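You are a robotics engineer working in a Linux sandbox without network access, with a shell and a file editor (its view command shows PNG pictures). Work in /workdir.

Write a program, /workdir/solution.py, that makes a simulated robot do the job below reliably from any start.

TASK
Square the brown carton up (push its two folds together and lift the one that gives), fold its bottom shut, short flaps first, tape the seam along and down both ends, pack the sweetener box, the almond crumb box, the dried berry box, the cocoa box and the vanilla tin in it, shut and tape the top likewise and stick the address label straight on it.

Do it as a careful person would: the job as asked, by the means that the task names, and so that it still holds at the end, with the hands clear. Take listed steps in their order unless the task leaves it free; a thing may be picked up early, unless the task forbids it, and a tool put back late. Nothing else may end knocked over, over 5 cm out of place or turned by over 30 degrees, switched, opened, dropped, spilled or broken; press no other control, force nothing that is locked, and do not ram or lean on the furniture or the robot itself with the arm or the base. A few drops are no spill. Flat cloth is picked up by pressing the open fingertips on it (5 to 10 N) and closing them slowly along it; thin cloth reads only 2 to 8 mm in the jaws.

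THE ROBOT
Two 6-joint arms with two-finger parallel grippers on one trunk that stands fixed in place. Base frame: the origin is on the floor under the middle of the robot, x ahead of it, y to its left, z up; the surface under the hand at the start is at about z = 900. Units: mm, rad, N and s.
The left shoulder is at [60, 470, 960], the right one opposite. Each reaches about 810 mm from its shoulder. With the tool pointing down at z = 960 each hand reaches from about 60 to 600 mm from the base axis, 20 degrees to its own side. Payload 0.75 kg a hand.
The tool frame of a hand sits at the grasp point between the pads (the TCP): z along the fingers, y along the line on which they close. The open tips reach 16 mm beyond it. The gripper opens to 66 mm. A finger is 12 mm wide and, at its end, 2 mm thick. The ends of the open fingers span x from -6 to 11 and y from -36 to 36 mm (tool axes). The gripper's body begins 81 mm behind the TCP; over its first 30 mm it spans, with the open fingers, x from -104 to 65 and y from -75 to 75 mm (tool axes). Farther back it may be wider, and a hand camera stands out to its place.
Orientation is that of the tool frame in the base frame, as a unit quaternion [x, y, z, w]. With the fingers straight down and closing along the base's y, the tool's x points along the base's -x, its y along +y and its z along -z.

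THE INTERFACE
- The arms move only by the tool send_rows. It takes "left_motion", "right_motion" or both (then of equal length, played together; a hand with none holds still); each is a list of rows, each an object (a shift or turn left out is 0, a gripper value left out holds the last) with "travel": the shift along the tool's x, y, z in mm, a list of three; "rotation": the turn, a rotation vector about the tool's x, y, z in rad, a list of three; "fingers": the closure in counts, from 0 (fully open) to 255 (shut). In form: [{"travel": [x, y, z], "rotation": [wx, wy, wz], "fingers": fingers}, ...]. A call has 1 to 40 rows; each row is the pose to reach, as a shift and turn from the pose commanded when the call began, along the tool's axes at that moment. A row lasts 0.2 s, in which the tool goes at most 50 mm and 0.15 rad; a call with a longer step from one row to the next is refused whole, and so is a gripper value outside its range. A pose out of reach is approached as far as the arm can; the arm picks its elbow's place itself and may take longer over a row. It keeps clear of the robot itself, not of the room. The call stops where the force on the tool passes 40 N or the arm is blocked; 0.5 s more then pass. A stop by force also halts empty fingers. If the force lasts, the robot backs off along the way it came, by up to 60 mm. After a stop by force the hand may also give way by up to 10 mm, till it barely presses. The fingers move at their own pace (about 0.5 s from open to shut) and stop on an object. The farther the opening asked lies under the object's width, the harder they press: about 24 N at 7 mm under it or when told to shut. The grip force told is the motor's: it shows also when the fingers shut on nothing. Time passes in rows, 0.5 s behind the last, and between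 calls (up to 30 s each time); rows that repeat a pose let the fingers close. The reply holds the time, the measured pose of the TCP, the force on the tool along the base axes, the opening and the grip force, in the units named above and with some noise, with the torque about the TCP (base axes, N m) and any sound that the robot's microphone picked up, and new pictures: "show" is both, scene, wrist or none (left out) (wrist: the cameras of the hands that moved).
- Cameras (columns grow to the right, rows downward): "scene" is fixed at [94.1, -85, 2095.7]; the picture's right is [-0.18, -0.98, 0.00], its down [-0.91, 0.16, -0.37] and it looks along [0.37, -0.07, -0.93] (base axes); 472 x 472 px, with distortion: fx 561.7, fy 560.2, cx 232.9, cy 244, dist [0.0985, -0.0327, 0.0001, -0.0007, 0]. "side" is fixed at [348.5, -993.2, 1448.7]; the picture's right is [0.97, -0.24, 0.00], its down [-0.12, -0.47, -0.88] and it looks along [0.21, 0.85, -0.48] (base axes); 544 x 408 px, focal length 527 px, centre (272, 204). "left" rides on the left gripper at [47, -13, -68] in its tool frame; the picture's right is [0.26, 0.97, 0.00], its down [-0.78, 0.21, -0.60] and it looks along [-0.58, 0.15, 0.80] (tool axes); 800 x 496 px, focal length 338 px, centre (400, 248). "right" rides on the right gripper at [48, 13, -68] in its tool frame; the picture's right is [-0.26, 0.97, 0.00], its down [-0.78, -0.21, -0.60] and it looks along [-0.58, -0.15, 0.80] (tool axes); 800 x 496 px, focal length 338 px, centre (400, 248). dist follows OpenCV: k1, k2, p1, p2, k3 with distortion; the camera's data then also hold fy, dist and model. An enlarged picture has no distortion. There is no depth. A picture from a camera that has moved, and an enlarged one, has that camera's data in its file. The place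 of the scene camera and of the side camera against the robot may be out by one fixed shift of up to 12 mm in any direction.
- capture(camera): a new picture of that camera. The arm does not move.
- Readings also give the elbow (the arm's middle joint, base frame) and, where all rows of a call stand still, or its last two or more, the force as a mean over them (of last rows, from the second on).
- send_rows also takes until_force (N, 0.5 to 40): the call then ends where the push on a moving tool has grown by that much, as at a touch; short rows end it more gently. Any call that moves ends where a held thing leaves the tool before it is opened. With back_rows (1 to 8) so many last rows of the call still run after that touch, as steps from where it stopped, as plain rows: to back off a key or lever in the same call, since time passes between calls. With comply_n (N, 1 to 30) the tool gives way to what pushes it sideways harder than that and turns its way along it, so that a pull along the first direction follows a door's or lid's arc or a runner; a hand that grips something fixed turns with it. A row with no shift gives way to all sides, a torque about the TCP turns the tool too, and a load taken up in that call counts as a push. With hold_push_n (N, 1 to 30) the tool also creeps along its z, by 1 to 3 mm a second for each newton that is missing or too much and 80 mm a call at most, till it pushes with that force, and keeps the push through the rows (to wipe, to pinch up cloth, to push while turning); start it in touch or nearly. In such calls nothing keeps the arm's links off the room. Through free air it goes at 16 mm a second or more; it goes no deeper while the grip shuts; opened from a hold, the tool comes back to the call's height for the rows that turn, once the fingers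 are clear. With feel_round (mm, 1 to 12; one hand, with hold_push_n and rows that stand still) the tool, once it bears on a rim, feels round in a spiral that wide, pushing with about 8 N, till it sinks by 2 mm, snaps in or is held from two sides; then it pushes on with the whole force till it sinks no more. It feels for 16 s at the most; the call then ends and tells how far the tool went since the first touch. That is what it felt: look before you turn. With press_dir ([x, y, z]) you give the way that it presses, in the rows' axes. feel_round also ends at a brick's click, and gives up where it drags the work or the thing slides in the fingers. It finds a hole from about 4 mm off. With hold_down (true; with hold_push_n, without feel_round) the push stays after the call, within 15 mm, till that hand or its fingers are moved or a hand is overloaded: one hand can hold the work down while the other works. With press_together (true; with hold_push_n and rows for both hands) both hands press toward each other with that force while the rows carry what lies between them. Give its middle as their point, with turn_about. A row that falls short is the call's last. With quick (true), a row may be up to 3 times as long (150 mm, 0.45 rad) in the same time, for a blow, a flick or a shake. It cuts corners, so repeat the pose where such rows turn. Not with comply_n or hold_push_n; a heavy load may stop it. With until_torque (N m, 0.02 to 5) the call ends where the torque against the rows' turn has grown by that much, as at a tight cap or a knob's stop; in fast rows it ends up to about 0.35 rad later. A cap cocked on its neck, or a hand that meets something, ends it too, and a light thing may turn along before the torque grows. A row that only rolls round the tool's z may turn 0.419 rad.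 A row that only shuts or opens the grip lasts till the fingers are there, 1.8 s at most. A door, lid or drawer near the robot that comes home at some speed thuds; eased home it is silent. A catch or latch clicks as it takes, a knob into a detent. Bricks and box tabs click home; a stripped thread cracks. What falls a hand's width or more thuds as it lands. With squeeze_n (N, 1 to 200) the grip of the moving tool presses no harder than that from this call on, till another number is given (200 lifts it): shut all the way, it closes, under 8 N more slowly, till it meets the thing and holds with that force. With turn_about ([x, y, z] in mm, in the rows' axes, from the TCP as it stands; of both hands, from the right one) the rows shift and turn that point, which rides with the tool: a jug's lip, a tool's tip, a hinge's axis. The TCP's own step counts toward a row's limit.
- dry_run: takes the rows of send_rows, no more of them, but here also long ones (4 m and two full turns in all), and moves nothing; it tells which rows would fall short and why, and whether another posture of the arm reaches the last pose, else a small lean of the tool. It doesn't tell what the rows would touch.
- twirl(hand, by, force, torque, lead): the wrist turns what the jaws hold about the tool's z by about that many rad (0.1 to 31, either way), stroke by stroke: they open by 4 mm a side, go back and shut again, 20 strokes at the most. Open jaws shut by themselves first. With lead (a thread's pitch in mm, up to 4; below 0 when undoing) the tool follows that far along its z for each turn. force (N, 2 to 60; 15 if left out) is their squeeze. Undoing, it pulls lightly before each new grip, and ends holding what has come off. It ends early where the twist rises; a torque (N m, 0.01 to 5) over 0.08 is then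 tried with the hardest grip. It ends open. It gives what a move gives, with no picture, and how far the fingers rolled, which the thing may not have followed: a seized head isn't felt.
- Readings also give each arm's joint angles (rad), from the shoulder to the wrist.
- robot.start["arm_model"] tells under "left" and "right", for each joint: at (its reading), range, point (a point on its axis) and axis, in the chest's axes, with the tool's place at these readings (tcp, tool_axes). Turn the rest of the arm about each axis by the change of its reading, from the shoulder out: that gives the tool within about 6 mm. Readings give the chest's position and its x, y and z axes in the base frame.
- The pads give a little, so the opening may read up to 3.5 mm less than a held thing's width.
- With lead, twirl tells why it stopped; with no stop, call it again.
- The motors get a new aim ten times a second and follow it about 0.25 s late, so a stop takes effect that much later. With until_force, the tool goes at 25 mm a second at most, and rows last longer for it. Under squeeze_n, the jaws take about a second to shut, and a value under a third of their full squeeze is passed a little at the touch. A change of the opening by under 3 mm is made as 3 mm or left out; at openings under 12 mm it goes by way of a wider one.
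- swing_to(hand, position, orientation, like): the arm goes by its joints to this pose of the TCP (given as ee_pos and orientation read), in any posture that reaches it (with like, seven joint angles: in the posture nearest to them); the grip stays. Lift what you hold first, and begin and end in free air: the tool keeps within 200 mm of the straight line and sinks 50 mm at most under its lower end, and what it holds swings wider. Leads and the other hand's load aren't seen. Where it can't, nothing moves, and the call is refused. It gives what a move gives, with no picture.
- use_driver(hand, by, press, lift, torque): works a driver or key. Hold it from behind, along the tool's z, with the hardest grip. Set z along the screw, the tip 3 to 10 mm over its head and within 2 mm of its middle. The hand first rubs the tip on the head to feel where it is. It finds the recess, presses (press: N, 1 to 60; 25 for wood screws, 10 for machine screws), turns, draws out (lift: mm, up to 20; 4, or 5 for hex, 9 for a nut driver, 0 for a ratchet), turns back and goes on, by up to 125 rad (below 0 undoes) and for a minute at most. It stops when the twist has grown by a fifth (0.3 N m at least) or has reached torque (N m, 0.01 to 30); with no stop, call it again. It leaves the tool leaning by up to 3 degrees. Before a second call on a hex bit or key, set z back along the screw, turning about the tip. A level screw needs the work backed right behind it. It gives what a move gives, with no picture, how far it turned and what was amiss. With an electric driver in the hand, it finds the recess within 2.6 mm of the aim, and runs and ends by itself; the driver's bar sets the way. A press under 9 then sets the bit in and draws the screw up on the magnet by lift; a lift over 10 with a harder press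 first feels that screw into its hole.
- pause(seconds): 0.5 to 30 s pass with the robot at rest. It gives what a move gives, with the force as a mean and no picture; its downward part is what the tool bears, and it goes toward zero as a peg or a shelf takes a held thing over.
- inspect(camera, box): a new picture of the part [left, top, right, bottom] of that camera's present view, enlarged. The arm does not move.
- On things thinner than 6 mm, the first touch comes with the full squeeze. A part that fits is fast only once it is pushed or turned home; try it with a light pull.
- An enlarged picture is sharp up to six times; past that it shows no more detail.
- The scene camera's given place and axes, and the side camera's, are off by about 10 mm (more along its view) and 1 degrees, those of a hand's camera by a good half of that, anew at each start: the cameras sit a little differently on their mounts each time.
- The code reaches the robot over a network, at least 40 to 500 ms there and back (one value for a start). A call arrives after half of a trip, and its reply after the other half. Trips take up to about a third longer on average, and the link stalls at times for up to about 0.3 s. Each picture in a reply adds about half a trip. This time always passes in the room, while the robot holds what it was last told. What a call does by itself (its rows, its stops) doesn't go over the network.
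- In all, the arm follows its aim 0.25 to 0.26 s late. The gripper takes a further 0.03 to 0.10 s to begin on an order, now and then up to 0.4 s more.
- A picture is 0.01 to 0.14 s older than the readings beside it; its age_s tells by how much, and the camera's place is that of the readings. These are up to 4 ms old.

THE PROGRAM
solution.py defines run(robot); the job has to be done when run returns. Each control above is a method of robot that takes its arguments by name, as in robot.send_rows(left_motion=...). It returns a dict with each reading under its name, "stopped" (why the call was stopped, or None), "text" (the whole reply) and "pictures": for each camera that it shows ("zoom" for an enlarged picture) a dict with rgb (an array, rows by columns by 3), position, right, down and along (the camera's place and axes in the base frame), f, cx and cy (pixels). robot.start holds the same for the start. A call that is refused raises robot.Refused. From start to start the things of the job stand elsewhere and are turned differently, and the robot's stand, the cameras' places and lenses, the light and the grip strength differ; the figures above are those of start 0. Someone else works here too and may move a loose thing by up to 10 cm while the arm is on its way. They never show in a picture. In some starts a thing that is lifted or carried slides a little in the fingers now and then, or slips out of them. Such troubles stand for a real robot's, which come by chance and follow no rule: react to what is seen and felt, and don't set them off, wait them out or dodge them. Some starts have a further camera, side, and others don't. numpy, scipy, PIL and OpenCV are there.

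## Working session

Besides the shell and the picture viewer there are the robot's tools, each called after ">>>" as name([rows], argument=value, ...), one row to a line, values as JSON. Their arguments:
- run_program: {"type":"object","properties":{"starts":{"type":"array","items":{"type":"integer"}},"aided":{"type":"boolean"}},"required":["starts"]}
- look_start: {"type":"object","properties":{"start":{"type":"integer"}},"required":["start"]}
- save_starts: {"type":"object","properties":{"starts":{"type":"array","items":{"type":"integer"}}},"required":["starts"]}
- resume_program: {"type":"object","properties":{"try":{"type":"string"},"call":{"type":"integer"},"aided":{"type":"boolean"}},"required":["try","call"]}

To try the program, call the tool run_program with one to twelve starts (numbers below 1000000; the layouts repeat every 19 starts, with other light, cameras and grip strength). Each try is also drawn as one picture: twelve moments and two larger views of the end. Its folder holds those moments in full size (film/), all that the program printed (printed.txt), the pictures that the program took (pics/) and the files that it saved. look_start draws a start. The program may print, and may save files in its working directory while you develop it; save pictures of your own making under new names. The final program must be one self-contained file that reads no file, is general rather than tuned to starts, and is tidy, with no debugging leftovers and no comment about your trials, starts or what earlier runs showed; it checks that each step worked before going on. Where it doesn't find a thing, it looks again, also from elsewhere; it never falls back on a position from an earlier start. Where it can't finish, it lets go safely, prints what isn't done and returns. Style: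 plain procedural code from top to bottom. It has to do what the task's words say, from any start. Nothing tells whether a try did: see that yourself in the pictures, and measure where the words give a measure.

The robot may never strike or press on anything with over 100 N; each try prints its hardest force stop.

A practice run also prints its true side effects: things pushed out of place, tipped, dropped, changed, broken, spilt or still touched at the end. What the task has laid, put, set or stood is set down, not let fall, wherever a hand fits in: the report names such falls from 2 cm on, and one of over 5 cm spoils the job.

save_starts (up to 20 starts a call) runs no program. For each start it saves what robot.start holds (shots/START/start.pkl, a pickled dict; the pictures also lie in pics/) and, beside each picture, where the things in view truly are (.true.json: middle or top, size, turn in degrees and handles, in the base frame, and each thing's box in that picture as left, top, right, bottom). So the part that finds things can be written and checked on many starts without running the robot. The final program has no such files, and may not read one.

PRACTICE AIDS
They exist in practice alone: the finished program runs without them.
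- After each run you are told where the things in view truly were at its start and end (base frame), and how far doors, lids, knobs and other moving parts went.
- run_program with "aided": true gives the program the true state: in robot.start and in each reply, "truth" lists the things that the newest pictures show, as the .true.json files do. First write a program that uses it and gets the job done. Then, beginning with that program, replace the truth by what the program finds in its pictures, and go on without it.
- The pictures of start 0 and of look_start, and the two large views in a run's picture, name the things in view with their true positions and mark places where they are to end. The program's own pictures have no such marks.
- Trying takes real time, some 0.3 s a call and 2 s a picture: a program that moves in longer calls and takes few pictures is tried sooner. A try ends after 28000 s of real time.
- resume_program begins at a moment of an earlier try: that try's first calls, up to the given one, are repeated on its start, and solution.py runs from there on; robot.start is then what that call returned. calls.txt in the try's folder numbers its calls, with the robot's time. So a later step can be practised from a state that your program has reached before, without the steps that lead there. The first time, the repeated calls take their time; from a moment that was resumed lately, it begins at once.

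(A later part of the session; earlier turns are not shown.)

```bash
cd /workdir && cat src/a_base.py src/b_world.py
```

```text
"""Makes up the brown carton, packs it, tapes it and labels it.

Units are mm, degrees and seconds; joint angles are in rad.
A frame is (origin, axes). The carton's frame has its origin on the table under the
carton's middle, and the axes: across (away from the robot), along (to the left), up.
A hand's pose is (point between the fingertips, tool axes[, opening of the jaws[, force that it exerts]]).
"""
import itertools
import re

import cv2
import numpy as np
from scipy.optimize import least_squares
from scipy.spatial.transform import Rotation

S = {}  # the robot, its last readings and what is known of the scene


class Failed(Exception):
    """A step could not be done."""


# ---------------------------------------------------------------- geometry

def vec(*a):
    return np.array(a if len(a) > 1 else a[0], float)


X, Y, UP = np.eye(3)
norm = np.linalg.norm


def unit(v):
    return v / norm(v)


def sin(deg):
    return np.sin(np.radians(deg))


def cos(deg):
    return np.cos(np.radians(deg))


def rx(deg):
    c, s = cos(deg), sin(deg)
    return vec([1, 0, 0], [0, c, -s], [0, s, c])


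def ry(deg):
    c, s = cos(deg), sin(deg)
    return vec([c, 0, s], [0, 1, 0], [-s, 0, c])


def rz(deg):
    c, s = cos(deg), sin(deg)
    return vec([c, -s, 0], [s, c, 0], [0, 0, 1])


def rot(v):
    return Rotation.from_rotvec(v).as_matrix()


def rotvec(R):
    return Rotation.from_matrix(R).as_rotvec()


def heading(v):
    return np.degrees(np.arctan2(v[1], v[0]))


def wrap(deg, period=360):
    return (deg + period / 2) % period - period / 2


def aim(azimuth, dip, roll=0):
    """Tool axes for fingers that point that way; at roll 0 the jaws close level."""
    return rz(azimuth) @ ry(90 + dip) @ rz(roll)


def at(frame, *local):
    return frame[0] + frame[1] @ vec(*local)


def local(frame, p):
    return (p - frame[0]) @ frame[1]


# ---------------------------------------------------------------- the arms

SHOULDER = {'left': vec(60, 470, 960), 'right': vec(60, -470, 960)}
MIRROR = {'left': -1, 'right': 1}
UPPER_ARM, FOREARM, HAND, ELBOW_OFFSET = 305.94, 300.0, 216.0, 0.1974
TIP = 16.0       # fingertips beyond the TCP
REACH = 596.0    # shoulder to wrist
OPEN = 66.0
Q_LOW = vec(-3.02, -1.78, 0.06, -3.02, 0.03, -3.02)
Q_HIGH = vec(3.02, 1.19, 3.07, 3.02, 2.17, 3.02)
FRICTION = vec(.0045, .008, .008, .0024, .003, .005)  # how far each joint trails its command
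STIFFNESS = vec(75, 180, 180, 68, 45, 23) * 1000      # N mm a rad
NO_FORCE = np.zeros(3)
EMPTY = {'lever': np.zeros(3), 'weight': 0, 'centre': np.zeros(3)}  # where a hand presses, and its load


def forward(hand, q):
    """Fingertips, tool axes, elbow and wrist for six joint angles."""
    d, m = np.degrees(q), MIRROR[hand]
    base = rz(m * d[0])
    fore = base @ ry(d[1] + d[2])
    R = fore @ rz(m * d[3]) @ ry(d[4]) @ rz(m * d[5])
    elbow = SHOULDER[hand] + base @ ry(np.degrees(q[1] + ELBOW_OFFSET))[:, 2] * UPPER_ARM
    wrist = elbow + fore[:, 2] * FOREARM
    return wrist + R[:, 2] * HAND, R, elbow, wrist


def inverse(hand, p, R):
    """Joint angles for a pose, or None."""
    d, m = p - R[:, 2] * HAND - SHOULDER[hand], MIRROR[hand]
    far = norm(d)
    if not 60 < far < UPPER_ARM + FOREARM - 1:
        return None
    turn, lean = np.arctan2(d[1], d[0]), np.arccos(d[2] / far)
    a = np.arccos((UPPER_ARM**2 + far**2 - FOREARM**2) / (2 * UPPER_ARM * far))
    b = np.arccos((FOREARM**2 + far**2 - UPPER_ARM**2) / (2 * FOREARM * far))
    M = (rz(np.degrees(turn)) @ ry(np.degrees(lean + b))).T @ R
    q = vec(m * turn, lean - a - ELBOW_OFFSET, a + b + ELBOW_OFFSET,
            m * np.arctan2(M[1, 2], M[0, 2]), np.arccos(np.clip(M[2, 2], -1, 1)),
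            m * np.arctan2(M[2, 1], -M[2, 0]))
    return q if (q > Q_LOW).all() and (q < Q_HIGH).all() else None


def stretch(hand, p, R):
    return norm(p - R[:, 2] * HAND - SHOULDER[hand])


def reachable(hand, p, R, *_):
    return stretch(hand, p, R) <= REACH and inverse(hand, p, R) is not None


def within_reach(hand, p, R):
    """The tool axes, leaned about the fingertips as far as the arm's length demands."""
    if stretch(hand, p, R) <= REACH:
        return R
    d = p - SHOULDER[hand]
    allowed = np.arccos(np.clip((d @ d + HAND**2 - REACH**2) / (2 * HAND * norm(d)), -1, 1))
    return rot(unit(np.cross(R[:, 2], d)) * (np.arccos(R[:, 2] @ unit(d)) - allowed)) @ R


def sag(hand, q):
    """How far the joints give under the arm's own weight."""
    _, R, elbow, wrist = forward(hand, q)
    out = vec(np.cos(q[0]), MIRROR[hand] * np.sin(q[0]), 0)
    upper, fore = (elbow - SHOULDER[hand]) @ out / 300, (wrist - elbow) @ out / 300
    tool, moment = R[:, 2] @ out, np.cross(UP, R[:, 2])
    pitch_axis = R @ rz(-MIRROR[hand] * np.degrees(q[5]))[:, 1]
    return vec(0, .0164 * upper + .0097 * fore + .0047 * tool, .011 * fore - .002 * tool,
               .015 * MIRROR[hand] * moment @ unit(wrist - elbow), .005 * moment @ pitch_axis, 0)


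def give(hand, q, force, lever):
    """How far the joints give when a point of the tool exerts a force."""
    def point(angles):
        tip, R = forward(hand, angles)[:2]
        return tip + R @ lever

    if not force.any():
        return 0
    return vec([(point(q + step) - point(q)) @ force for step in np.eye(6) * 1e-4]) / 1e-4 / STIFFNESS


# ---------------------------------------------------------------- clearance

def hand_points(hand, opening):
    """Points on the hand's surface (x, y, z from the fingertips, radius) in tool axes."""
    points = []
    for side in (-1, 1):
        for back in (0, 12, 24, 36, 52, 68):
            wide, thick = 6 + .34 * back, 2 + .36 * back
            points += [(x, side * (opening / 2 + y), -back, 0)
                       for x in (-wide, 0, wide) for y in (0, thick)]
    points += [(x, y, z, 0) for x in (-22, 22) for y in range(-75, 76, 15) for z in (-94, -124)]
    points += [(x, y, z, 0) for x in (-104, -80, -55) for y in (-22, 0, 22) for z in (-114, -156)]
    points += [(55, 15 * MIRROR[hand], -92, 16), (35, 15 * MIRROR[hand], -102, 8)]
    return vec(points + [(0, 0, z, 35) for z in (-151, -181, -216)])


def block(centre, axes, size):
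    return vec(centre), axes, vec(size) / 2


def distance(points, thing):
    centre, axes, half = thing
    d = np.abs((points[:, :3] - centre) @ axes) - half
    return (norm(np.maximum(d, 0), axis=1) + np.minimum(d.max(1), 0) - points[:, 3]).min()


def clearance(hand, p, R, opening, things):
    """The least distance between the hand in that pose and some blocks."""
    points = hand_points(hand, opening)
    points[:, :3] = p + points[:, :3] @ R.T
    return min((distance(points, t) for t in things), default=99.)


# ---------------------------------------------------------------- motion

def note(reply):
    """Keeps the readings of a reply, and what was heard."""
    S['calls'] += 1  #D
    S['read'].update(reply)
    S['heard'] += [word.strip() for word in (reply.get('heard') or '').split(',') if word]
    dev_note(reply)  #D
    return reply


def where(hand):
    R = Rotation.from_quat(S['read'][hand + '_orientation']).as_matrix()
    return vec(S['read'][hand + '_ee_pos']) + R[:, 2] * TIP, R


def width(hand):
    return S['read'][hand + '_grip_width']


def goal(hand):
    return S[hand]['goal']


def lag(hand):
    """From where the fingertips, or the point of the tool that they hold, are told to be to where they are."""
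    return where(hand)[0] - goal(hand)[0] + (where(hand)[1] - goal(hand)[1]) @ S[hand]['lever']


def restart_arm(hand):
    """Takes a free arm's state from its readings."""
    q = np.delete(vec(S['read'][hand + '_joint angles']), 2)
    arm = S.setdefault(hand, {'goal': (None, None, width(hand)), **EMPTY})
    arm.update(goal=(*where(hand), arm['goal'][2], NO_FORCE), sent=forward(hand, q - sag(hand, q))[:2],
               q=q, slack=np.zeros(6), trim=np.zeros(6))


def in_full(pose, last):
    """A pose with the last opening and with no force, unless it gives them."""
    return (*pose, *(last[2], NO_FORCE)[len(pose) - 2:])


def between(a, b, t):
    """The pose at the share t of the way from a to b."""
    return (a[0] + (b[0] - a[0]) * t, a[1] @ rot(rotvec(a[1].T @ b[1]) * t),
            *(u + (v - u) * t for u, v in zip(a[2:], b[2:])))


def rows_needed(a, b, speed, spin):
    turn = np.degrees(norm(rotvec(a[1].T @ b[1])))
    harder = norm(b[3] - a[3]) if len(a) > 3 else 0
    return max(1, int(np.ceil(max(norm(b[0] - a[0]) / speed, turn / spin, harder / 1.5) - 1e-6)))


def commands(hand, path, keep_trim):
    """What to tell the arm so that it follows the path despite sag, friction and the force that it exerts."""
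    arm, out = dict(S[hand]), []
    for pose in path:
        p, R, opening, force = in_full(pose, arm['goal'])
        if not keep_trim:
            moved = norm(p - arm['goal'][0]) / 200 + norm(rotvec(R.T @ arm['goal'][1]))
            arm['trim'] = arm['trim'] * np.exp(-moved)
        R = within_reach(hand, p, R)
        aimed = p + arm['trim'][:3]
        q = inverse(hand, aimed, within_reach(hand, aimed, rot(arm['trim'][3:]) @ R))
        if q is None or np.abs(q - arm['q']).max() > 1.2:
            dev_reach(hand, p, R, q, arm['q'])  #D
            raise Failed(f'the {hand} hand cannot reach {p.round()}')
        arm['slack'] = np.clip(arm['slack'] + 2 * (q - arm['q']) / FRICTION, -1, 1)
        arm['q'], arm['goal'] = q, (p, R, opening, force)
        told = (q - sag(hand, q) + FRICTION * arm['slack'] + give(hand, q, force, arm['lever'])
                + give(hand, q, arm['weight'] * UP, arm['centre']))
        out.append((*forward(hand, told)[:2], opening))
    return out, arm


def row(start, pose):
    tcp, tcp0 = pose[0] - pose[1][:, 2] * TIP, start[0] - start[1][:, 2] * TIP
    return {'travel': ((tcp - tcp0) @ start[1]).tolist(),
            'rotation': rotvec(start[1].T @ pose[1]).tolist(),
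            'fingers': int(round(255 * (1 - np.clip(pose[2] / OPEN, 0, 1))))}


def play(paths, keep_trim=False, stops=3):
    """Runs equally long lists of poses, one for each moving hand. It goes on after so many stops."""
    planned = {h: commands(h, path, keep_trim) for h, path in paths.items()}
    dev_path(paths)  #D
    poses, places = {h: [(*S[h]['sent'], planned[h][0][0][2])] for h in paths}, []
    for place, step in enumerate(zip(*(planned[h][0] for h in paths))):
        n = max(rows_needed(poses[h][-1], pose, 46, 8.4) for h, pose in zip(paths, step))
        places += [place] * n
        for h, pose in zip(paths, step):
            last = poses[h][-1]
            poses[h] += [between(last, pose, k / n) for k in range(1, n + 1)]
    done, size = 0, int(np.ceil(len(places) / np.ceil(len(places) / 40)))
    while done < len(places):
        end = min(len(places), done + size)
        for h in paths:
            for k in range(done + 1, end + 1):
                if norm(rotvec(poses[h][done][1].T @ poses[h][k][1])) > 2.8:
                    end = min(end, k - 1)
        motion = {h + '_motion': [row(poses[h][done], pose) for pose in poses[h][done + 1:end + 1]]
                  for h in paths}
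        for h in paths:
            S[h] = {**planned[h][1], 'sent': poses[h][end][:2]}
        reply = note(S['robot'].send_rows(**motion))
        if reply.get('stopped'):
            found = re.search(r'row (\d+)', reply['stopped'])
            place = places[min(done + int(found[1]), end) - 1 if found else done]
            return go_on({h: path[place:] for h, path in paths.items()}, reply['stopped'], keep_trim, stops)
        if 'out of reach' in reply['text']:
            for h in paths:
                restart_arm(h)
            raise Failed('a pose was out of reach')
        done = end


def go_on(rest, why, keep_trim, stops):
    """Plays the rest of a motion after a stop, at which both hands' commands fell back to their readings."""
    length = len(next(iter(rest.values())))
    paths = {h: rest.get(h, [goal(h)] * length) for h in SHOULDER}
    for h in SHOULDER:
        trim = S[h]['trim']
        restart_arm(h)
        S[h].update(sent=where(h), trim=trim)
    slipped = 'left the tool' in why
    if not (slipped or stops):
        raise Failed('the arm was stopped')
    for h in SHOULDER:
        poses = [goal(h)] + [in_full(pose, goal(h)) for pose in paths[h]]
        paths[h] = [between(a, b, (k + 1) / n) for a, b, n in zip(poses, poses[1:], [5, 3, 2] + [1] * length)
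                    for k in range(n)]
    play(paths, keep_trim, stops - (not slipped))


def move(speed=30, spin=7, keep_trim=False, **ways):
    """Moves hands together through a pose or a list of poses, at mm and degrees a row."""
    ways = {h: way if isinstance(way, list) else [way] for h, way in ways.items()}
    paths, last = {h: [] for h in ways}, {h: goal(h) for h in ways}
    for i in range(max(map(len, ways.values()))):
        to = {h: in_full(way[min(i, len(way) - 1)], last[h]) for h, way in ways.items()}
        n = max(rows_needed(last[h], to[h], speed, spin) for h in ways)
        for h in ways:
            paths[h] += [between(last[h], to[h], k / n) for k in range(1, n + 1)]
        last = to
    play(paths, keep_trim)


def together(steps):
    """Each hand's list of poses, from steps that give a pose for each hand."""
    steps = list(steps)
    return {h: [step[h] for step in steps] for h in steps[0]}


def shifted(hand, offset):
    return goal(hand)[0] + offset, *goal(hand)[1:3]


def above(hand, pose, rise):
    """A pose that much higher, and nearer to the shoulder where the arm would be at full stretch."""
    p, R = pose[0] + rise * UP, pose[1]
    inward = unit((SHOULDER[hand] - p) * (1, 1, 0))
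    while stretch(hand, p, R) > max(REACH - rise / 4, 560):
        p = p + 2 * inward
    return p, R, *pose[2:3]


def lift_off(hand, rise, speed=18):
    """Takes the pressure off a hand, where it is, and raises it."""
    pose = where(hand)[0], *goal(hand)[1:3]
    move(speed=speed, **{hand: [above(hand, pose, up) for up in (4, 16, rise)]})


def jaws(hand, opening):
    """Opens or shuts the jaws and gives the width that they come to."""
    p, R, _, force = goal(hand)
    play({hand: [(p, R, opening, force)]}, True)
    return width(hand)


def wait(seconds):
    note(S['robot'].pause(seconds=seconds))


def settle(*hands, within=1.2):
    """Trims the commands until free hands are where they are told to be."""
    for _ in range(3):
        off = [h for h in hands if within < norm(lag(h)) < 25 + norm(S[h]['lever']) / 10]
        if not off:
            return
        for h in off:
            error = np.concatenate([where(h)[0] - goal(h)[0], rotvec(where(h)[1] @ goal(h)[1].T)])
            S[h]['trim'] = S[h]['trim'] - 0.8 * error
        play({h: [goal(h)] for h in off}, True)


def lower_until_stopped(hand, most, step=5):
    """Lowers a hand until it stays behind its command, and gives its fingertips' height."""
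    for _ in range(int(np.ceil(most / step))):
        move(speed=step, keep_trim=True, **{hand: shifted(hand, -step * UP)})
        if lag(hand)[2] > 4.5:
            return where(hand)[0][2]
    raise Failed(f'the {hand} hand met nothing below it')


def press_down(hand, newtons):
    """Presses on what is just under the fingertips, and gives their height."""
    for _ in range(3):
        p, R, opening, force = goal(hand)
        move(speed=6, keep_trim=True, **{hand: (p + UP * lag(hand)[2] * force.any(), R, opening, -newtons * UP)})
        if abs(lag(hand)[2]) < 4:
            break
    return where(hand)[0][2]


def joint_path(hand, pose):
    """Poses on the way to one far off, with the joints turning evenly."""
    p, R, opening, _ = in_full(pose, goal(hand))
    q0, q1 = S[hand]['q'], inverse(hand, p, within_reach(hand, p, R))
    if q1 is None:
        dev_reach(hand, p, R, q1, q0)  #D
        raise Failed(f'the {hand} hand cannot reach {p.round()}')
    n = int(np.abs(q1 - q0).max() / 0.15) + 2
    return [(*forward(hand, q0 + (q1 - q0) * k / n)[:2], opening) for k in range(1, n + 1)]


def swing(speed=44, **poses):
    """Brings hands to far poses through free air."""
    move(speed=speed, spin=8.2, **{h: joint_path(h, pose) for h, pose in poses.items()})
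# ---------------------------------------------------------------- the things

TABLE = 900.0
WALL, FLAP, CARD = 96.0, 72.0, 3.0
LONG_WALL, SHORT_WALL = 210.0, 145.0    # from fold to fold
HALF_LENGTH, HALF_WIDTH = 107.0, 74.0   # from the carton's middle to the middle of its walls
LID = {'bottom': 171.0, 'top': 101.0}   # height of that end of the carton while it is up
LONG_HINGE, SHORT_HINGE = -1.5, -5.5    # the hinges' heights against that
FLOOR = 7.0
FLAT_REACH = WALL / 2 + FLAP            # from the flat carton's middle line to its flaps' edges
FLAT_HALF = (LONG_WALL + SHORT_WALL) / 2

# Length, width and height of each item, and its place in the carton (across, along).
ITEMS = {'sweetener box': (vec(85, 48, 36), (31, -50)),
         'almond crumb box': (vec(85, 48, 36), (31, 50)),
         'dried berry box': (vec(62, 42, 34), (-36, -63)),
         'cocoa box': (vec(62, 42, 34), (-36, 63)),
         'vanilla tin': (vec(43, 43, 40), (-36, 0))}
BOARD = vec(300, 320, 14)
LABEL = vec(114, 76)
LABEL_HEIGHT = 89.0

# The tape gun's frame: x from the handle to the roller, z along the roller.
ROLL, ROLL_RADIUS = vec(37, 9, 0), 54.0
ROLLER, ROLLER_RADIUS = vec(141.5, -50.4, 0), 12.0
HANDLE = vec(-38, -18.6, -14)
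GUN_HEIGHT, GUN_WEIGHT = 29.0, 2.7
GUN_GIVE = 0.008   # degrees by which it turns in the fingers for each N mm


def flat_frame(x, y, azimuth, z=TABLE):
    return vec(x, y, z), rz(azimuth)


def standing(frame, size, *offset):
    """A block that stands on a frame's origin, or at an offset from it."""
    return block(at(frame, *(offset or (0, 0, 0))) + UP * size[2] / 2, frame[1], size)


def on_flap(half, hinge, angle, radius, outside=0):
    """Distance from the carton's middle, and height, of a point of a flap bent inward."""
    return (half - radius * sin(angle) + outside * cos(angle),
            hinge + radius * cos(angle) + outside * sin(angle))


def carton_blocks(end, short, long):
    """The carton's walls, and its upper flaps at these angles."""
    frame, blocks = S['carton'], []
    for turn, half, length, hinge, angle in ((0, HALF_WIDTH, HALF_LENGTH, LONG_HINGE, long),
                                             (90, HALF_LENGTH, HALF_WIDTH, SHORT_HINGE, short)):
        for axes in (frame[1] @ rz(turn), frame[1] @ rz(turn + 180)):
            top = LID[end] + hinge
            out, up = on_flap(half, top, angle, FLAP / 2)
            blocks += [standing((frame[0], axes), (CARD, 2 * length, top), half, 0, 0),
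                       block(at((frame[0], axes), out, 0, up), axes @ ry(-angle), (CARD, 2 * length, FLAP))]
    return blocks


def surroundings(but=None):
    """The table, the things behind the board and the things of the job beside the carton, as blocks."""
    behind = vec(S['board'][0][0] + BOARD[0] / 2 + 25, 0, TABLE), ry(30)
    return [block((S['edge'] + 500, 0, TABLE - 50), np.eye(3), (1000, 3000, 100)),
            block(at(behind, 50, 0, 150), behind[1], (100, 3000, 400)),
            standing(S['board'], BOARD),
            standing(S['label'], (120, 118, LABEL_HEIGHT), 26, 0, -LABEL_HEIGHT),
            block(S['label'][0], S['label'][1], (*LABEL, 4)),
            standing(S['gun'], (307, 125, 2 * GUN_HEIGHT), 0, 0, -GUN_HEIGHT),
            *(standing(S[name], size) for name, (size, _) in ITEMS.items() if name != but and name in S)]
```

```bash
cd /workdir && cat src/d_steps.py
```

```text
# ---------------------------------------------------------------- helpers for the steps

PARK = {'left': (vec(200, 560, 1150), aim(30, 80)), 'right': (vec(200, -560, 1150), aim(-30, 80))}


def require(ok, trouble):
    if not ok:
        raise Failed(trouble)


def holds(hand, size):
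    return size - 4.5 < width(hand) < size + 3 and width(hand) > 1


def park(*hands):
    swing(**{h: PARK[h] for h in hands})


def back_off(hand, by, rise=0):
    """The pose that much farther back along the fingers, and higher."""
    return shifted(hand, -by * goal(hand)[1][:, 2] + rise * UP)


def moved_with(pose, old, new):
    """The pose of a hand that takes the frame old to new."""
    turn = new[1] @ old[1].T
    return new[0] + turn @ (pose[0] - old[0]), turn @ pose[1]


def plan_places():
    """Where the carton is squared and where it stands: right of the board, clear of the gun."""
    x = max(S['board'][0][0], 470)
    board_edge = S['board'][0][1] - BOARD[1] / 2
    gun_edge = S['gun'][0][1] + 63
    S['prying'] = max(455, S['edge'] + 165), min(board_edge - 18, -60)
    S['squaring'] = flat_frame(x - 35, min(board_edge - 62, 10), 0)
    S['creasing'] = flat_frame(x - 20, max(board_edge - 175, min(board_edge - 110, gun_edge + 270)), 0)
    centre = vec(x - 85, min(board_edge - 135, -170), TABLE)
    S['bench'] = centre, rz(heading(centre - SHOULDER['right']))
    S['packing'] = vec(centre[0], min(board_edge - 255, -240), TABLE), S['bench'][1]


# ---------------------------------------------------------------- squaring the carton up

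LIP, SLOT = 228.0, 185.0   # from the left fold: where the upper flap overhangs the lower, and where it is held
SKEW = -7                 # the right hand's turn in the plane of the flap that it holds


def at_flap(flat, along, depth, height, skew):
    """The open right hand with its lower fingertip that far in from the flat carton's near edge."""
    R = flat[1] @ aim(0, 32, -90) @ ry(skew)
    return at(flat, depth - FLAT_REACH, -along, height) - R[:, 1] * OPEN / 2, R, OPEN


def left_tip_at(points, azimuths):
    """The shut left hand with its fingertips at the first of some low points that leaves it room."""
    things, tilts = surroundings()[1:], [aim(*a) for a in itertools.product(azimuths, (58, 52, 47, 43), (0, 30, -30))]
    for point in points:
        rooms = [(clearance('left', point, R, 0, things), R) for R in tilts
                 if stretch('left', point + 15 * UP, R) < REACH - 2]
        room, R = max(rooms, key=lambda r: min(r[0], 16) - r[1][2, 2], default=(0, None))
        if room > 8:
            return point, R, 0


def prying_way(flat, skew, table=0):
    """Along the table to the lower flap's edge, up over it, and in under the upper flap."""
    return [at_flap(flat, along, depth, table + height, turn) for along, depth, height, turn in (
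        (LIP, -18, 4, skew), (LIP, -13, 1, skew), (LIP, 10, 1, skew), (LIP, 11, 4, skew), (LIP, 14, 7, skew),
        (LIP - 8, 21, 8, skew), (SLOT, 34, 10, SKEW))]


def plan_prying(flat):
    """The left hand's pose on the flat carton and the right hand's skew, if both hands get there."""
    def easy(p, R, _):
        q = inverse('right', p, R)
        return q is not None and q[4] > .25 and -2.6 < q[3] < 0 and stretch('right', p, R) > 190

    press = left_tip_at([at(flat, across, -along, 9) for along in (85, 70, 55, 42) for across in (-35, -85)],
                        range(-80, -29, 10))
    for skew in (-8, 0, 10, 20):
        if (press and at(flat, -18 - FLAT_REACH, -LIP, 0)[0] > S['edge'] + 8
                and all(easy(*pose) for pose in prying_way(flat, skew) + [at_flap(flat, LIP, -18, 110, skew)])):
            return press, skew


def touch_down(point):
    """Sets the shut right fingers down at a point, and gives their height there."""
    R = aim(heading(point - SHOULDER['right']), 82)
    swing(right=(point + 110 * UP, R, 0))
    move(speed=25, right=(point + 16 * UP, R))
    settle('right')
    return lower_until_stopped('right', 35)


def turn_flat(flat):
    """Turns the flat carton straight by a push on one end of a long edge, where there is room for that."""
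    middle, angle, pushes = at(flat, 0, -FLAT_HALF, 0), -4 - heading(flat[1][:, 0]), []
    for side, offset in itertools.product((1, -1), (155, 130, 105)):
        arm = flat[1] @ vec(-side * (FLAT_REACH + 7), -side * np.sign(angle) * offset, 0)
        travel = side * flat[1][:, 0] * np.radians(abs(angle)) * 115**2 / offset
        way = [middle + t * rz(t * angle / 2) @ travel + rz(t * angle) @ arm for t in np.linspace(0, 1, 5)]
        way.insert(0, way[0] - 16 * unit(travel))
        poses = [(p + 5 * UP, aim(heading(p - SHOULDER['right']), 82), 0) for p in way]
        if way[0][0] > S['edge'] + 10 and all(
                reachable('right', *p) and clearance('right', *p, surroundings()[1:]) > 14 for p in poses):
            pushes.append((abs((middle + travel)[0] - S['prying'][0]), way, middle + travel))
    if not pushes:
        return None
    _, way, middle = min(pushes, key=lambda push: push[0])
    print('shove', way[0], way[-1], angle)  #D
    height = touch_down(way[0]) + 3 - TABLE
    R = goal('right')[1]
    move(speed=9, right=[(p + height * UP, R) for p in way])
    move(speed=25, right=[(way[-1] + 8 * unit(way[0] - way[1]) + up * UP, R) for up in (14, 130)])
    return middle + FLAT_HALF * rz(-4)[:, 1], rz(-4)


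def beside_board(flat, x):
    """The flat carton with its middle at x, and as near to the board as it fits."""
    y = S['prying'][1] - FLAT_REACH * abs(flat[1][1, 0])
    return vec(x + FLAT_HALF * flat[1][0, 1], y, TABLE), flat[1]


def drag_flat(flat, target):
    """Presses on the flat carton's middle and slides it along."""
    print('shove drag', flat[0], target[0], heading(flat[1][:, 0]))  #D
    touch_down(at(flat, 0, -FLAT_HALF, 11))
    end = where('right')[0] + target[0] - flat[0]
    for _ in range(3):
        rest = (end - where('right')[0]) * (1, 1, 0)
        if norm(rest) > 3:
            move(speed=10, keep_trim=True, right=shifted('right', rest))
    lift_off('right', 120)
    return target


def pinch_upper_layer():
    """Holds the flat carton down, slides a finger between its layers and takes the upper long flap."""
    expected = None
    for _ in range(8):
        flat = see_flat(expected)
        plan = plan_prying(flat)
        if plan is None:
            target = beside_board(flat, S['prying'][0])
            if abs(heading(flat[1][:, 0]) + 4) < 6 or plan_prying((target[0] - 6 * Y, target[1])):
                expected = drag_flat(flat, target)
            else:
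                expected = turn_flat(flat) or drag_flat(flat, beside_board(flat, S['edge'] + 215))
            park('right')
            continue
        (point, R, _), skew = plan
        swing(left=above('left', (point, R, 0), 120), right=at_flap(flat, LIP, -18, 110, skew))
        move(speed=22, left=(point + 14 * UP, R), right=at_flap(flat, LIP, -18, 18, skew))
        settle('left', 'right')
        move(speed=8, keep_trim=True, left=[(point, R), (point, R, 0, -9 * UP)])
        lower_until_stopped('right', 38)
        tip, R = where('right')
        table = (tip + R[:, 1] * OPEN / 2)[2] - TABLE
        rep('left', 'press'); rep('right', 'table %.1f' % table); cart()  #D
        move(speed=4, keep_trim=True, right=prying_way(flat, skew, table))
        rep('right', 'in'); cart()  #D
        shut_slowly('right')
        rep('right', 'pinch'); cart()  #D
        held = holds('right', CARD)
        if not held:
            jaws('right', OPEN)
            move(speed=10, right=[at_flap(flat, LIP, -30, table + 8, skew), at_flap(flat, LIP, -30, 110, skew)])
        if held:
            move(speed=6, right=shifted('right', -12 * UP))
        lift_off('left', 120)
        if held:
            return see_flat(flat)
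        park('left', 'right')
    raise Failed('the upper layer of the flat carton could not be pinched')


def shut_slowly(hand):
    p, R, opening, _ = goal(hand)
    play({hand: [(p, R, opening * t) for t in np.linspace(1, 0, 8)[1:]]}, True)


def push_folds_together(flat):
    """Holds the left fold while the upper layer, with the right fold, is lifted and pushed at it."""
    move(speed=10, spin=2.5, right=moved_with(goal('right'), flat, S['squaring']))
    cart('placed')  #D
    along = S['squaring'][1][:, 1]
    stop = left_tip_at([at(S['squaring'], across, -15, 9) for across in (-30, -42, -60, -80)], (-75, -65, -55))
    require(stop, 'the left hand does not reach the left fold')
    point, R, _ = stop
    swing(left=above('left', stop, 110))
    move(speed=20, left=(point + 18 * UP, R))
    settle('left')
    move(speed=6, keep_trim=True, left=[(point, R), (point, R, 0, -8 * UP)])
    rep('left', 'stop'); cart()  #D
    start, held = goal('right')[:2]

    def opened(angle, wall):
        outward = along * sin(wall) + UP * cos(wall)
        return {'right': (start + SHORT_WALL * (along * (1 - cos(angle)) + UP * sin(angle)), held),
                'left': (point + 17 * (along * (1 - cos(wall)) + UP * sin(wall)) + 4 * (outward - UP), R, 0,
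                         -(8 - wall / 20) * unit(outward + UP))}

    move(speed=8, keep_trim=True, **together(opened(a, 0.85 * a) for a in range(12, 73, 12)))
    wait(6)
    rep('right', 'arc'); rep('left'); cart()  #D
    require(holds('right', CARD), 'the carton slipped from the fingers')
    move(speed=10, keep_trim=True, **together(opened(a, a) for a in (56, 40)))
    move(speed=12, left=above('left', (where('left')[0] + 12 * along, R, 0), 20),
         right=shifted('right', -35 * along + 15 * UP))
    cart('sprung')  #D
    lift_off('left', 110)
    park('left')


def crease_corners():
    """Leans the open tube on its left fold and bends it past square, so that it stays square."""
    def leaning(angle, roll, lift=0):
        frame = S['creasing'][0] + (lift + 1) * UP, rx(-roll)
        return (at(frame, -82, SHORT_WALL * (1 - cos(angle)) - SLOT, SHORT_WALL * sin(angle) + 6),
                frame[1] @ aim(0, 10, -90) @ ry(SKEW))

    for _ in range(3):
        move(speed=20, spin=5, right=leaning(40, 60, 35))
        cart('leaning')  #D
        move(speed=11, spin=3.5, right=[leaning(*a) for a in (
            (40, 60), (55, 60), (75, 55), (95, 40), (115, 22), (130, 8), (149, 3))])
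        wait(8)
        rep('right', 'over'); cart()  #D
        bent = lag('right')[2] < 26
        move(speed=12, right=[leaning(115, 4), leaning(90, 4, 10), leaning(90, 0, 50)])
        cart('hang')  #D
        require(holds('right', CARD), 'the carton slipped from the fingers')
        if bent:
            return
    raise Failed('the carton would not bend square')


def stand_bottom_up():
    """Turns the tube's near end up and stands it as near to its place as the arm reaches."""
    centre, axes = S['bench']

    def holding(back, lift, dip, along=60):
        return (at((centre, axes), SHORT_WALL / 2 - back, along, LID['bottom'] + 33 + lift),
                axes @ aim(0, dip, -90) @ ry(SKEW))

    while not reachable('right', *holding(8, 20, 88, 68)):
        centre = centre - 5 * axes[:, 0]
    p, R = goal('right')[:2]
    high = vec(p[0], (p[1] + holding(0, 0, 0)[0][1]) / 2, 1200)
    move(speed=25, spin=5, right=[(high - 40 * UP, aim(5, 20, -90) @ ry(SKEW)),
                                  (high, aim(20, 50, -90) @ ry(SKEW)), holding(60, 85, 72)])
    cart('up')  #D
    move(speed=9, spin=3, right=[holding(40, 48, 80), holding(16, 28, 86), holding(8, 20, 88)])
    lower_until_stopped('right', 45, 4)
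    rep('right', 'stood'); cart()  #D
    move(speed=5, right=[(where('right')[0] + shift * axes[:, 1], goal('right')[1]) for shift in (0, 8)])
    jaws('right', 22)
    move(speed=12, right=back_off('right', 55))
    cart('free')  #D
    S['carton'] = centre, axes
    park('right')


def holding_short_flap(end, side, across, angle=0, radius=52):
    out, up = on_flap(HALF_LENGTH, LID[end] + SHORT_HINGE, angle, radius)
    return at(S['carton'], across, side * out, up), S['carton'][1] @ rx(side * angle) @ aim(0, 82)


def pinch_short_flap(end, side, across):
    swing(right=(*holding_short_flap(end, side, across, 0, 108), 44))
    settle('right')
    move(speed=12, right=holding_short_flap(end, side, across))
    jaws('right', 0)
    return holds('right', CARD)


def drag_to(place):
    move(speed=9, spin=2.5, right=moved_with(goal('right'), S['carton'], place))
    S['carton'] = place


def by_end_walls(frame, height, gap=0, force=0):
    """Both hands, shut, at the carton's end walls."""
    along, reach = frame[1][:, 1], HALF_LENGTH + CARD / 2 + gap
    return {'left': (at(frame, 0, reach, height), frame[1] @ aim(-90, 30), 0, -force * along),
            'right': (at(frame, 0, -reach, height), frame[1] @ aim(72, 33), 0, force * along)}


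def slide_to(place, end):
    """Clamps the carton between two fingertips and slides it along."""
    carton, height = S['carton'], LID[end] - 48
    swing(**by_end_walls(carton, LID[end] + 50, 45))
    move(speed=20, **by_end_walls(carton, height, 20))
    settle('left', 'right', within=3)
    move(speed=6, keep_trim=True, **together([by_end_walls(carton, height), by_end_walls(carton, height, 0, 5)]))
    move(speed=7, spin=2, **by_end_walls(place, height, 0, 5))
    rel('left', 'slid'); rel('right'); cart()  #D
    move(speed=12, **together([by_end_walls(place, height, 25), by_end_walls(place, LID[end] + 50, 45)]))
    S['carton'] = place
    park('left', 'right')


def bring_to(place, end, short, long, within=16):
    """Finds the carton and, if need be, moves it to a place: by a short flap if they stand up."""
    for _ in range(4):
        S['carton'] = carton = see_carton(end, short, long)
        turn = wrap(heading(carton[1][:, 0]) - heading(place[1][:, 0]))
        if norm(carton[0] - place[0]) < within and abs(turn) < within / 3:
            return
        if short:
            slide_to(place, end)
            continue
        if pinch_short_flap(end, -1, 0):
            drag_to(place)
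        jaws('right', 30)
        move(speed=15, right=shifted('right', 55 * UP))
        park('right')
    raise Failed('the carton could not be brought to its place')


def square_up():
    push_folds_together(pinch_upper_layer())
    crease_corners()
    stand_bottom_up()


# ---------------------------------------------------------------- folding flaps

SPLAY = 35   # how far the top's long flaps rest outward while the carton is packed


def on_short_flap(end, side, angle, radius, opening=OPEN):
    """The right hand, upright, with its inner fingertip on a short flap and its outer one off the carton."""
    out, up = on_flap(HALF_LENGTH, LID[end] + SHORT_HINGE, angle, radius, 1.5)
    return at(S['carton'], 20, side * (out + opening / 2), up), S['carton'][1] @ aim(0, 80), opening


def crease_short_flap(end, side):
    """Presses a short flap far in, as it springs back by two fifths: at its wall, or else down to the items."""
    squeeze = [on_short_flap(end, side, 130 + 22 * t, 42, OPEN - 45 * t) for t in np.linspace(0, 1, 8)]
    if end == 'top':
        squeeze = [on_short_flap(end, side, angle, 44) for angle in (133, 138, 143)]
    move(speed=7, right=[on_short_flap(end, side, a, r) for a, r in ((90, 46), (112, 43), (130, 42))])
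    cart('130')  #D
    play({'right': squeeze})
    wait(9)
    rep('right', 'squeezed'); cart()  #D
    play({'right': squeeze[::-2] + squeeze[:1]})
    move(speed=15, right=[on_short_flap(end, side, *a) for a in ((105, 42), (80, 42), (35, 100), (20, 108))])
    cart('free')  #D


def bend_short_flap(side):
    """Pinches one of the bottom's short flaps, draws the carton to its place by it, and bends it half way in."""
    for _ in range(3):
        S['carton'] = see_carton('bottom', 0, 0)
        bent = pinch_short_flap('bottom', side, 22)
        if bent:
            drag_to(S['bench'])
            move(speed=8, spin=4, right=[holding_short_flap('bottom', side, 22, a) for a in range(10, 51, 10)])
            wait(3)
            rep('right', 'bent'); cart()  #D
            bent = width('right') < 8
            move(speed=9, spin=5, right=[holding_short_flap('bottom', side, 22, a) for a in (40, 28 * bent)])
        jaws('right', 26)
        move(speed=15, right=back_off('right', 60))
        cart('free')  #D
        park('right')
        if bent:
            return
    raise Failed('a short flap would not bend')


def push_short_flaps_in(end, bent):
    """Pushes both short flaps in at once, so that the light carton stays where it is."""
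    def left(angle, radius, outside=4):
        out, up = on_flap(HALF_LENGTH, LID[end] + SHORT_HINGE, angle, radius, outside)
        force = S['carton'][1] @ vec(0, -cos(angle), -sin(angle)) * max(0, angle - 25) / 25
        return at(S['carton'], 20, out, up), S['carton'][1] @ aim(-90, 37, 90), 0, force

    def right(angle, radius, outside=0):
        p, R, opening = on_short_flap(end, -1, angle, radius)
        return p - outside * S['carton'][1][:, 1], R, opening

    swing(left=left(0, 110, 70), right=right(0, 110, 10))
    move(speed=20, left=left(bent - 15, 54, 14), right=right(bent - 15, 54, 12))
    settle('left', 'right')
    cart('ready')  #D
    angles = range(bent - 5, 81, 10)
    move(speed=6, left=[left(a, 54 - a / 15) for a in angles],
         right=[right(a, 54 - a / 15, max(0, 7 - max(a, 20) / 4)) for a in angles])
    cart('80')  #D
    move(speed=6, left=left(100, 47), right=right(90, 46))
    rep('left', 'in')  #D
    crease_short_flap(end, -1)
    move(speed=15, left=[left(80, 47)[:3], left(50, 50)[:3], left(20, 70, 70)])
    park('left', 'right')


def fold_short_flaps(end, bent, long):
    """Folds both short flaps from that angle on, while the long ones stand at theirs."""
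    S['carton'] = see_carton(end, bent, long)
    push_short_flaps_in(end, bent)
    S['carton'] = see_carton(end, 70, long)
    swing(right=on_short_flap(end, 1, 35, 110))
    move(speed=20, right=on_short_flap(end, 1, 48, 50))
    settle('right')
    move(speed=7, right=on_short_flap(end, 1, 70, 47))
    crease_short_flap(end, 1)
    park('right')


def by_long_flap(end, hand, inward, up, push=(0, 0)):
    """A shut hand by its long flap, the left by the far one, from that flap's hinge; it pushes inward and down."""
    side, axes = MIRROR[hand], S['carton'][1]
    R = aim(-90, 36) if hand == 'left' else aim(0, 88)
    along = 60 if hand == 'left' or end == 'bottom' else 0
    return (at(S['carton'], side * (inward - HALF_WIDTH), along, LID[end] + LONG_HINGE + up), axes @ R, 0,
            axes @ vec(side * push[0], 0, -push[1]))


def on_long_flap(end, hand, angle, outside=0, newtons=0):
    out, up = on_flap(0, 0, angle, 54, 7 - max(angle, 0) / 18 + outside)
    return by_long_flap(end, hand, -out, up, (newtons * cos(angle), newtons * sin(angle)))


def crease_long_flap(end, hand, backed_at):
    """Folds a long flap shut and lets it spring back, while the other hand backs the opposite side."""
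    other = next(h for h in SHOULDER if h != hand)

    def backing(gap, push=0):
        p, R, opening, force = by_long_flap(end, other, -6 - gap, backed_at, (push, 0))
        return p, (rz(-20) @ R if other == 'left' else rot(S['carton'][1][:, 1] * -.7) @ R), opening, force

    def pushing(pose):
        return {hand: pose, other: backing(0, 0.75 * abs(pose[3] @ S['carton'][1][:, 0]))}

    swing(**{h: by_long_flap(end, h, -50, 115) for h in SHOULDER})
    move(speed=20, **{hand: by_long_flap(end, hand, -40, 47), other: backing(20)})
    settle('left', 'right', within=5)
    move(speed=6, keep_trim=True, **together(pushing(by_long_flap(end, hand, inward, 47, (push, push / 3)))
                                             for inward, push in ((-16, 0), (-5, 5), (8, 6), (27, 5.5))))
    rel(hand, 'broken'); rel(other); cart()  #D
    move(speed=6, keep_trim=True, **together(pushing(on_long_flap(end, hand, angle, 0, 6)) for angle in (50, 65, 80, 93)))
    rel(hand, 'shut'); rel(other); cart()  #D
    wait(4)
    move(speed=12, **{hand: [on_long_flap(end, hand, *a) for a in ((88,), (70, 5), (50, 10), (20, 30))],
                      other: [backing(0), backing(0), backing(0), backing(25)]})
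    cart('gable')  #D
    move(**{h: by_long_flap(end, h, -50, 115) for h in SHOULDER})
    park('left', 'right')


def fold_bottom():
    """Folds the short flaps, then the long ones, each while the other hand keeps the light carton in place."""
    for side in (1, -1):
        bend_short_flap(side)
    fold_short_flaps('bottom', 25, 0)
    ckpt('short')  #D
    fold_long_flaps()


def fold_long_flaps():
    S['carton'] = see_carton('bottom', 90, 0)
    crease_long_flap('bottom', 'right', 8)
    S['carton'] = see_carton('bottom', 90, 0)
    crease_long_flap('bottom', 'left', -12)


def folding_way(hand):
    """A hand's way from outside a splayed long flap of the top till that flap is shut."""
    return [on_long_flap('top', hand, angle, max(0, 10 - angle / 3), np.interp(angle, (-20, 0, 50), (0, 2, 6)))
            for angle in range(-SPLAY, 95, 16)]


def fold_top():
    """Folds the short flaps and wedges them down till the far flap lies on them; that is held for the near one."""
    fold_short_flaps('top', 5, -SPLAY)
    ckpt('topshort')  #D
    S['carton'] = carton = see_carton('top', 81, -SPLAY)
    gap, R = at(carton, -28, 0, LID['top'] + SHORT_HINGE), carton[1] @ aim(0, 78)
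    swing(right=(gap + 110 * UP, R, OPEN), left=by_long_flap('top', 'left', -75, 115))
    move(speed=20, right=(gap + 32 * UP, R), left=by_long_flap('top', 'left', -75, 40))
    settle('left', 'right', within=3)
    move(speed=6, right=(gap - 16 * UP, R))
    rel('right', 'wedge'); cart()  #D
    move(speed=7, left=folding_way('left')[:5])
    rel('left', 'far'); cart()  #D
    move(speed=7, left=folding_way('left')[5:])
    press_down('left', 9)
    rel('left', 'far shut'); cart()  #D
    move(speed=15, right=[(gap + 30 * UP, R), (gap + 110 * UP, R)])
    move(right=[by_long_flap('top', 'right', -75, 115), by_long_flap('top', 'right', -75, 40)])
    settle('right', within=3)
    move(speed=7, right=folding_way('right')[:5])
    rel('right', 'near'); cart()  #D
    move(speed=7, right=folding_way('right')[5:])
    wait(5)
    rel('right', 'near shut'); cart()  #D
    move(speed=12, **{h: [on_long_flap('top', h, *a) for a in ((88,), (70, 5), (50, 10), (20, 30))] for h in SHOULDER})
    move(**{h: by_long_flap('top', h, -50, 115) for h in SHOULDER})
    cart('gable')  #D
    park('left', 'right')
```

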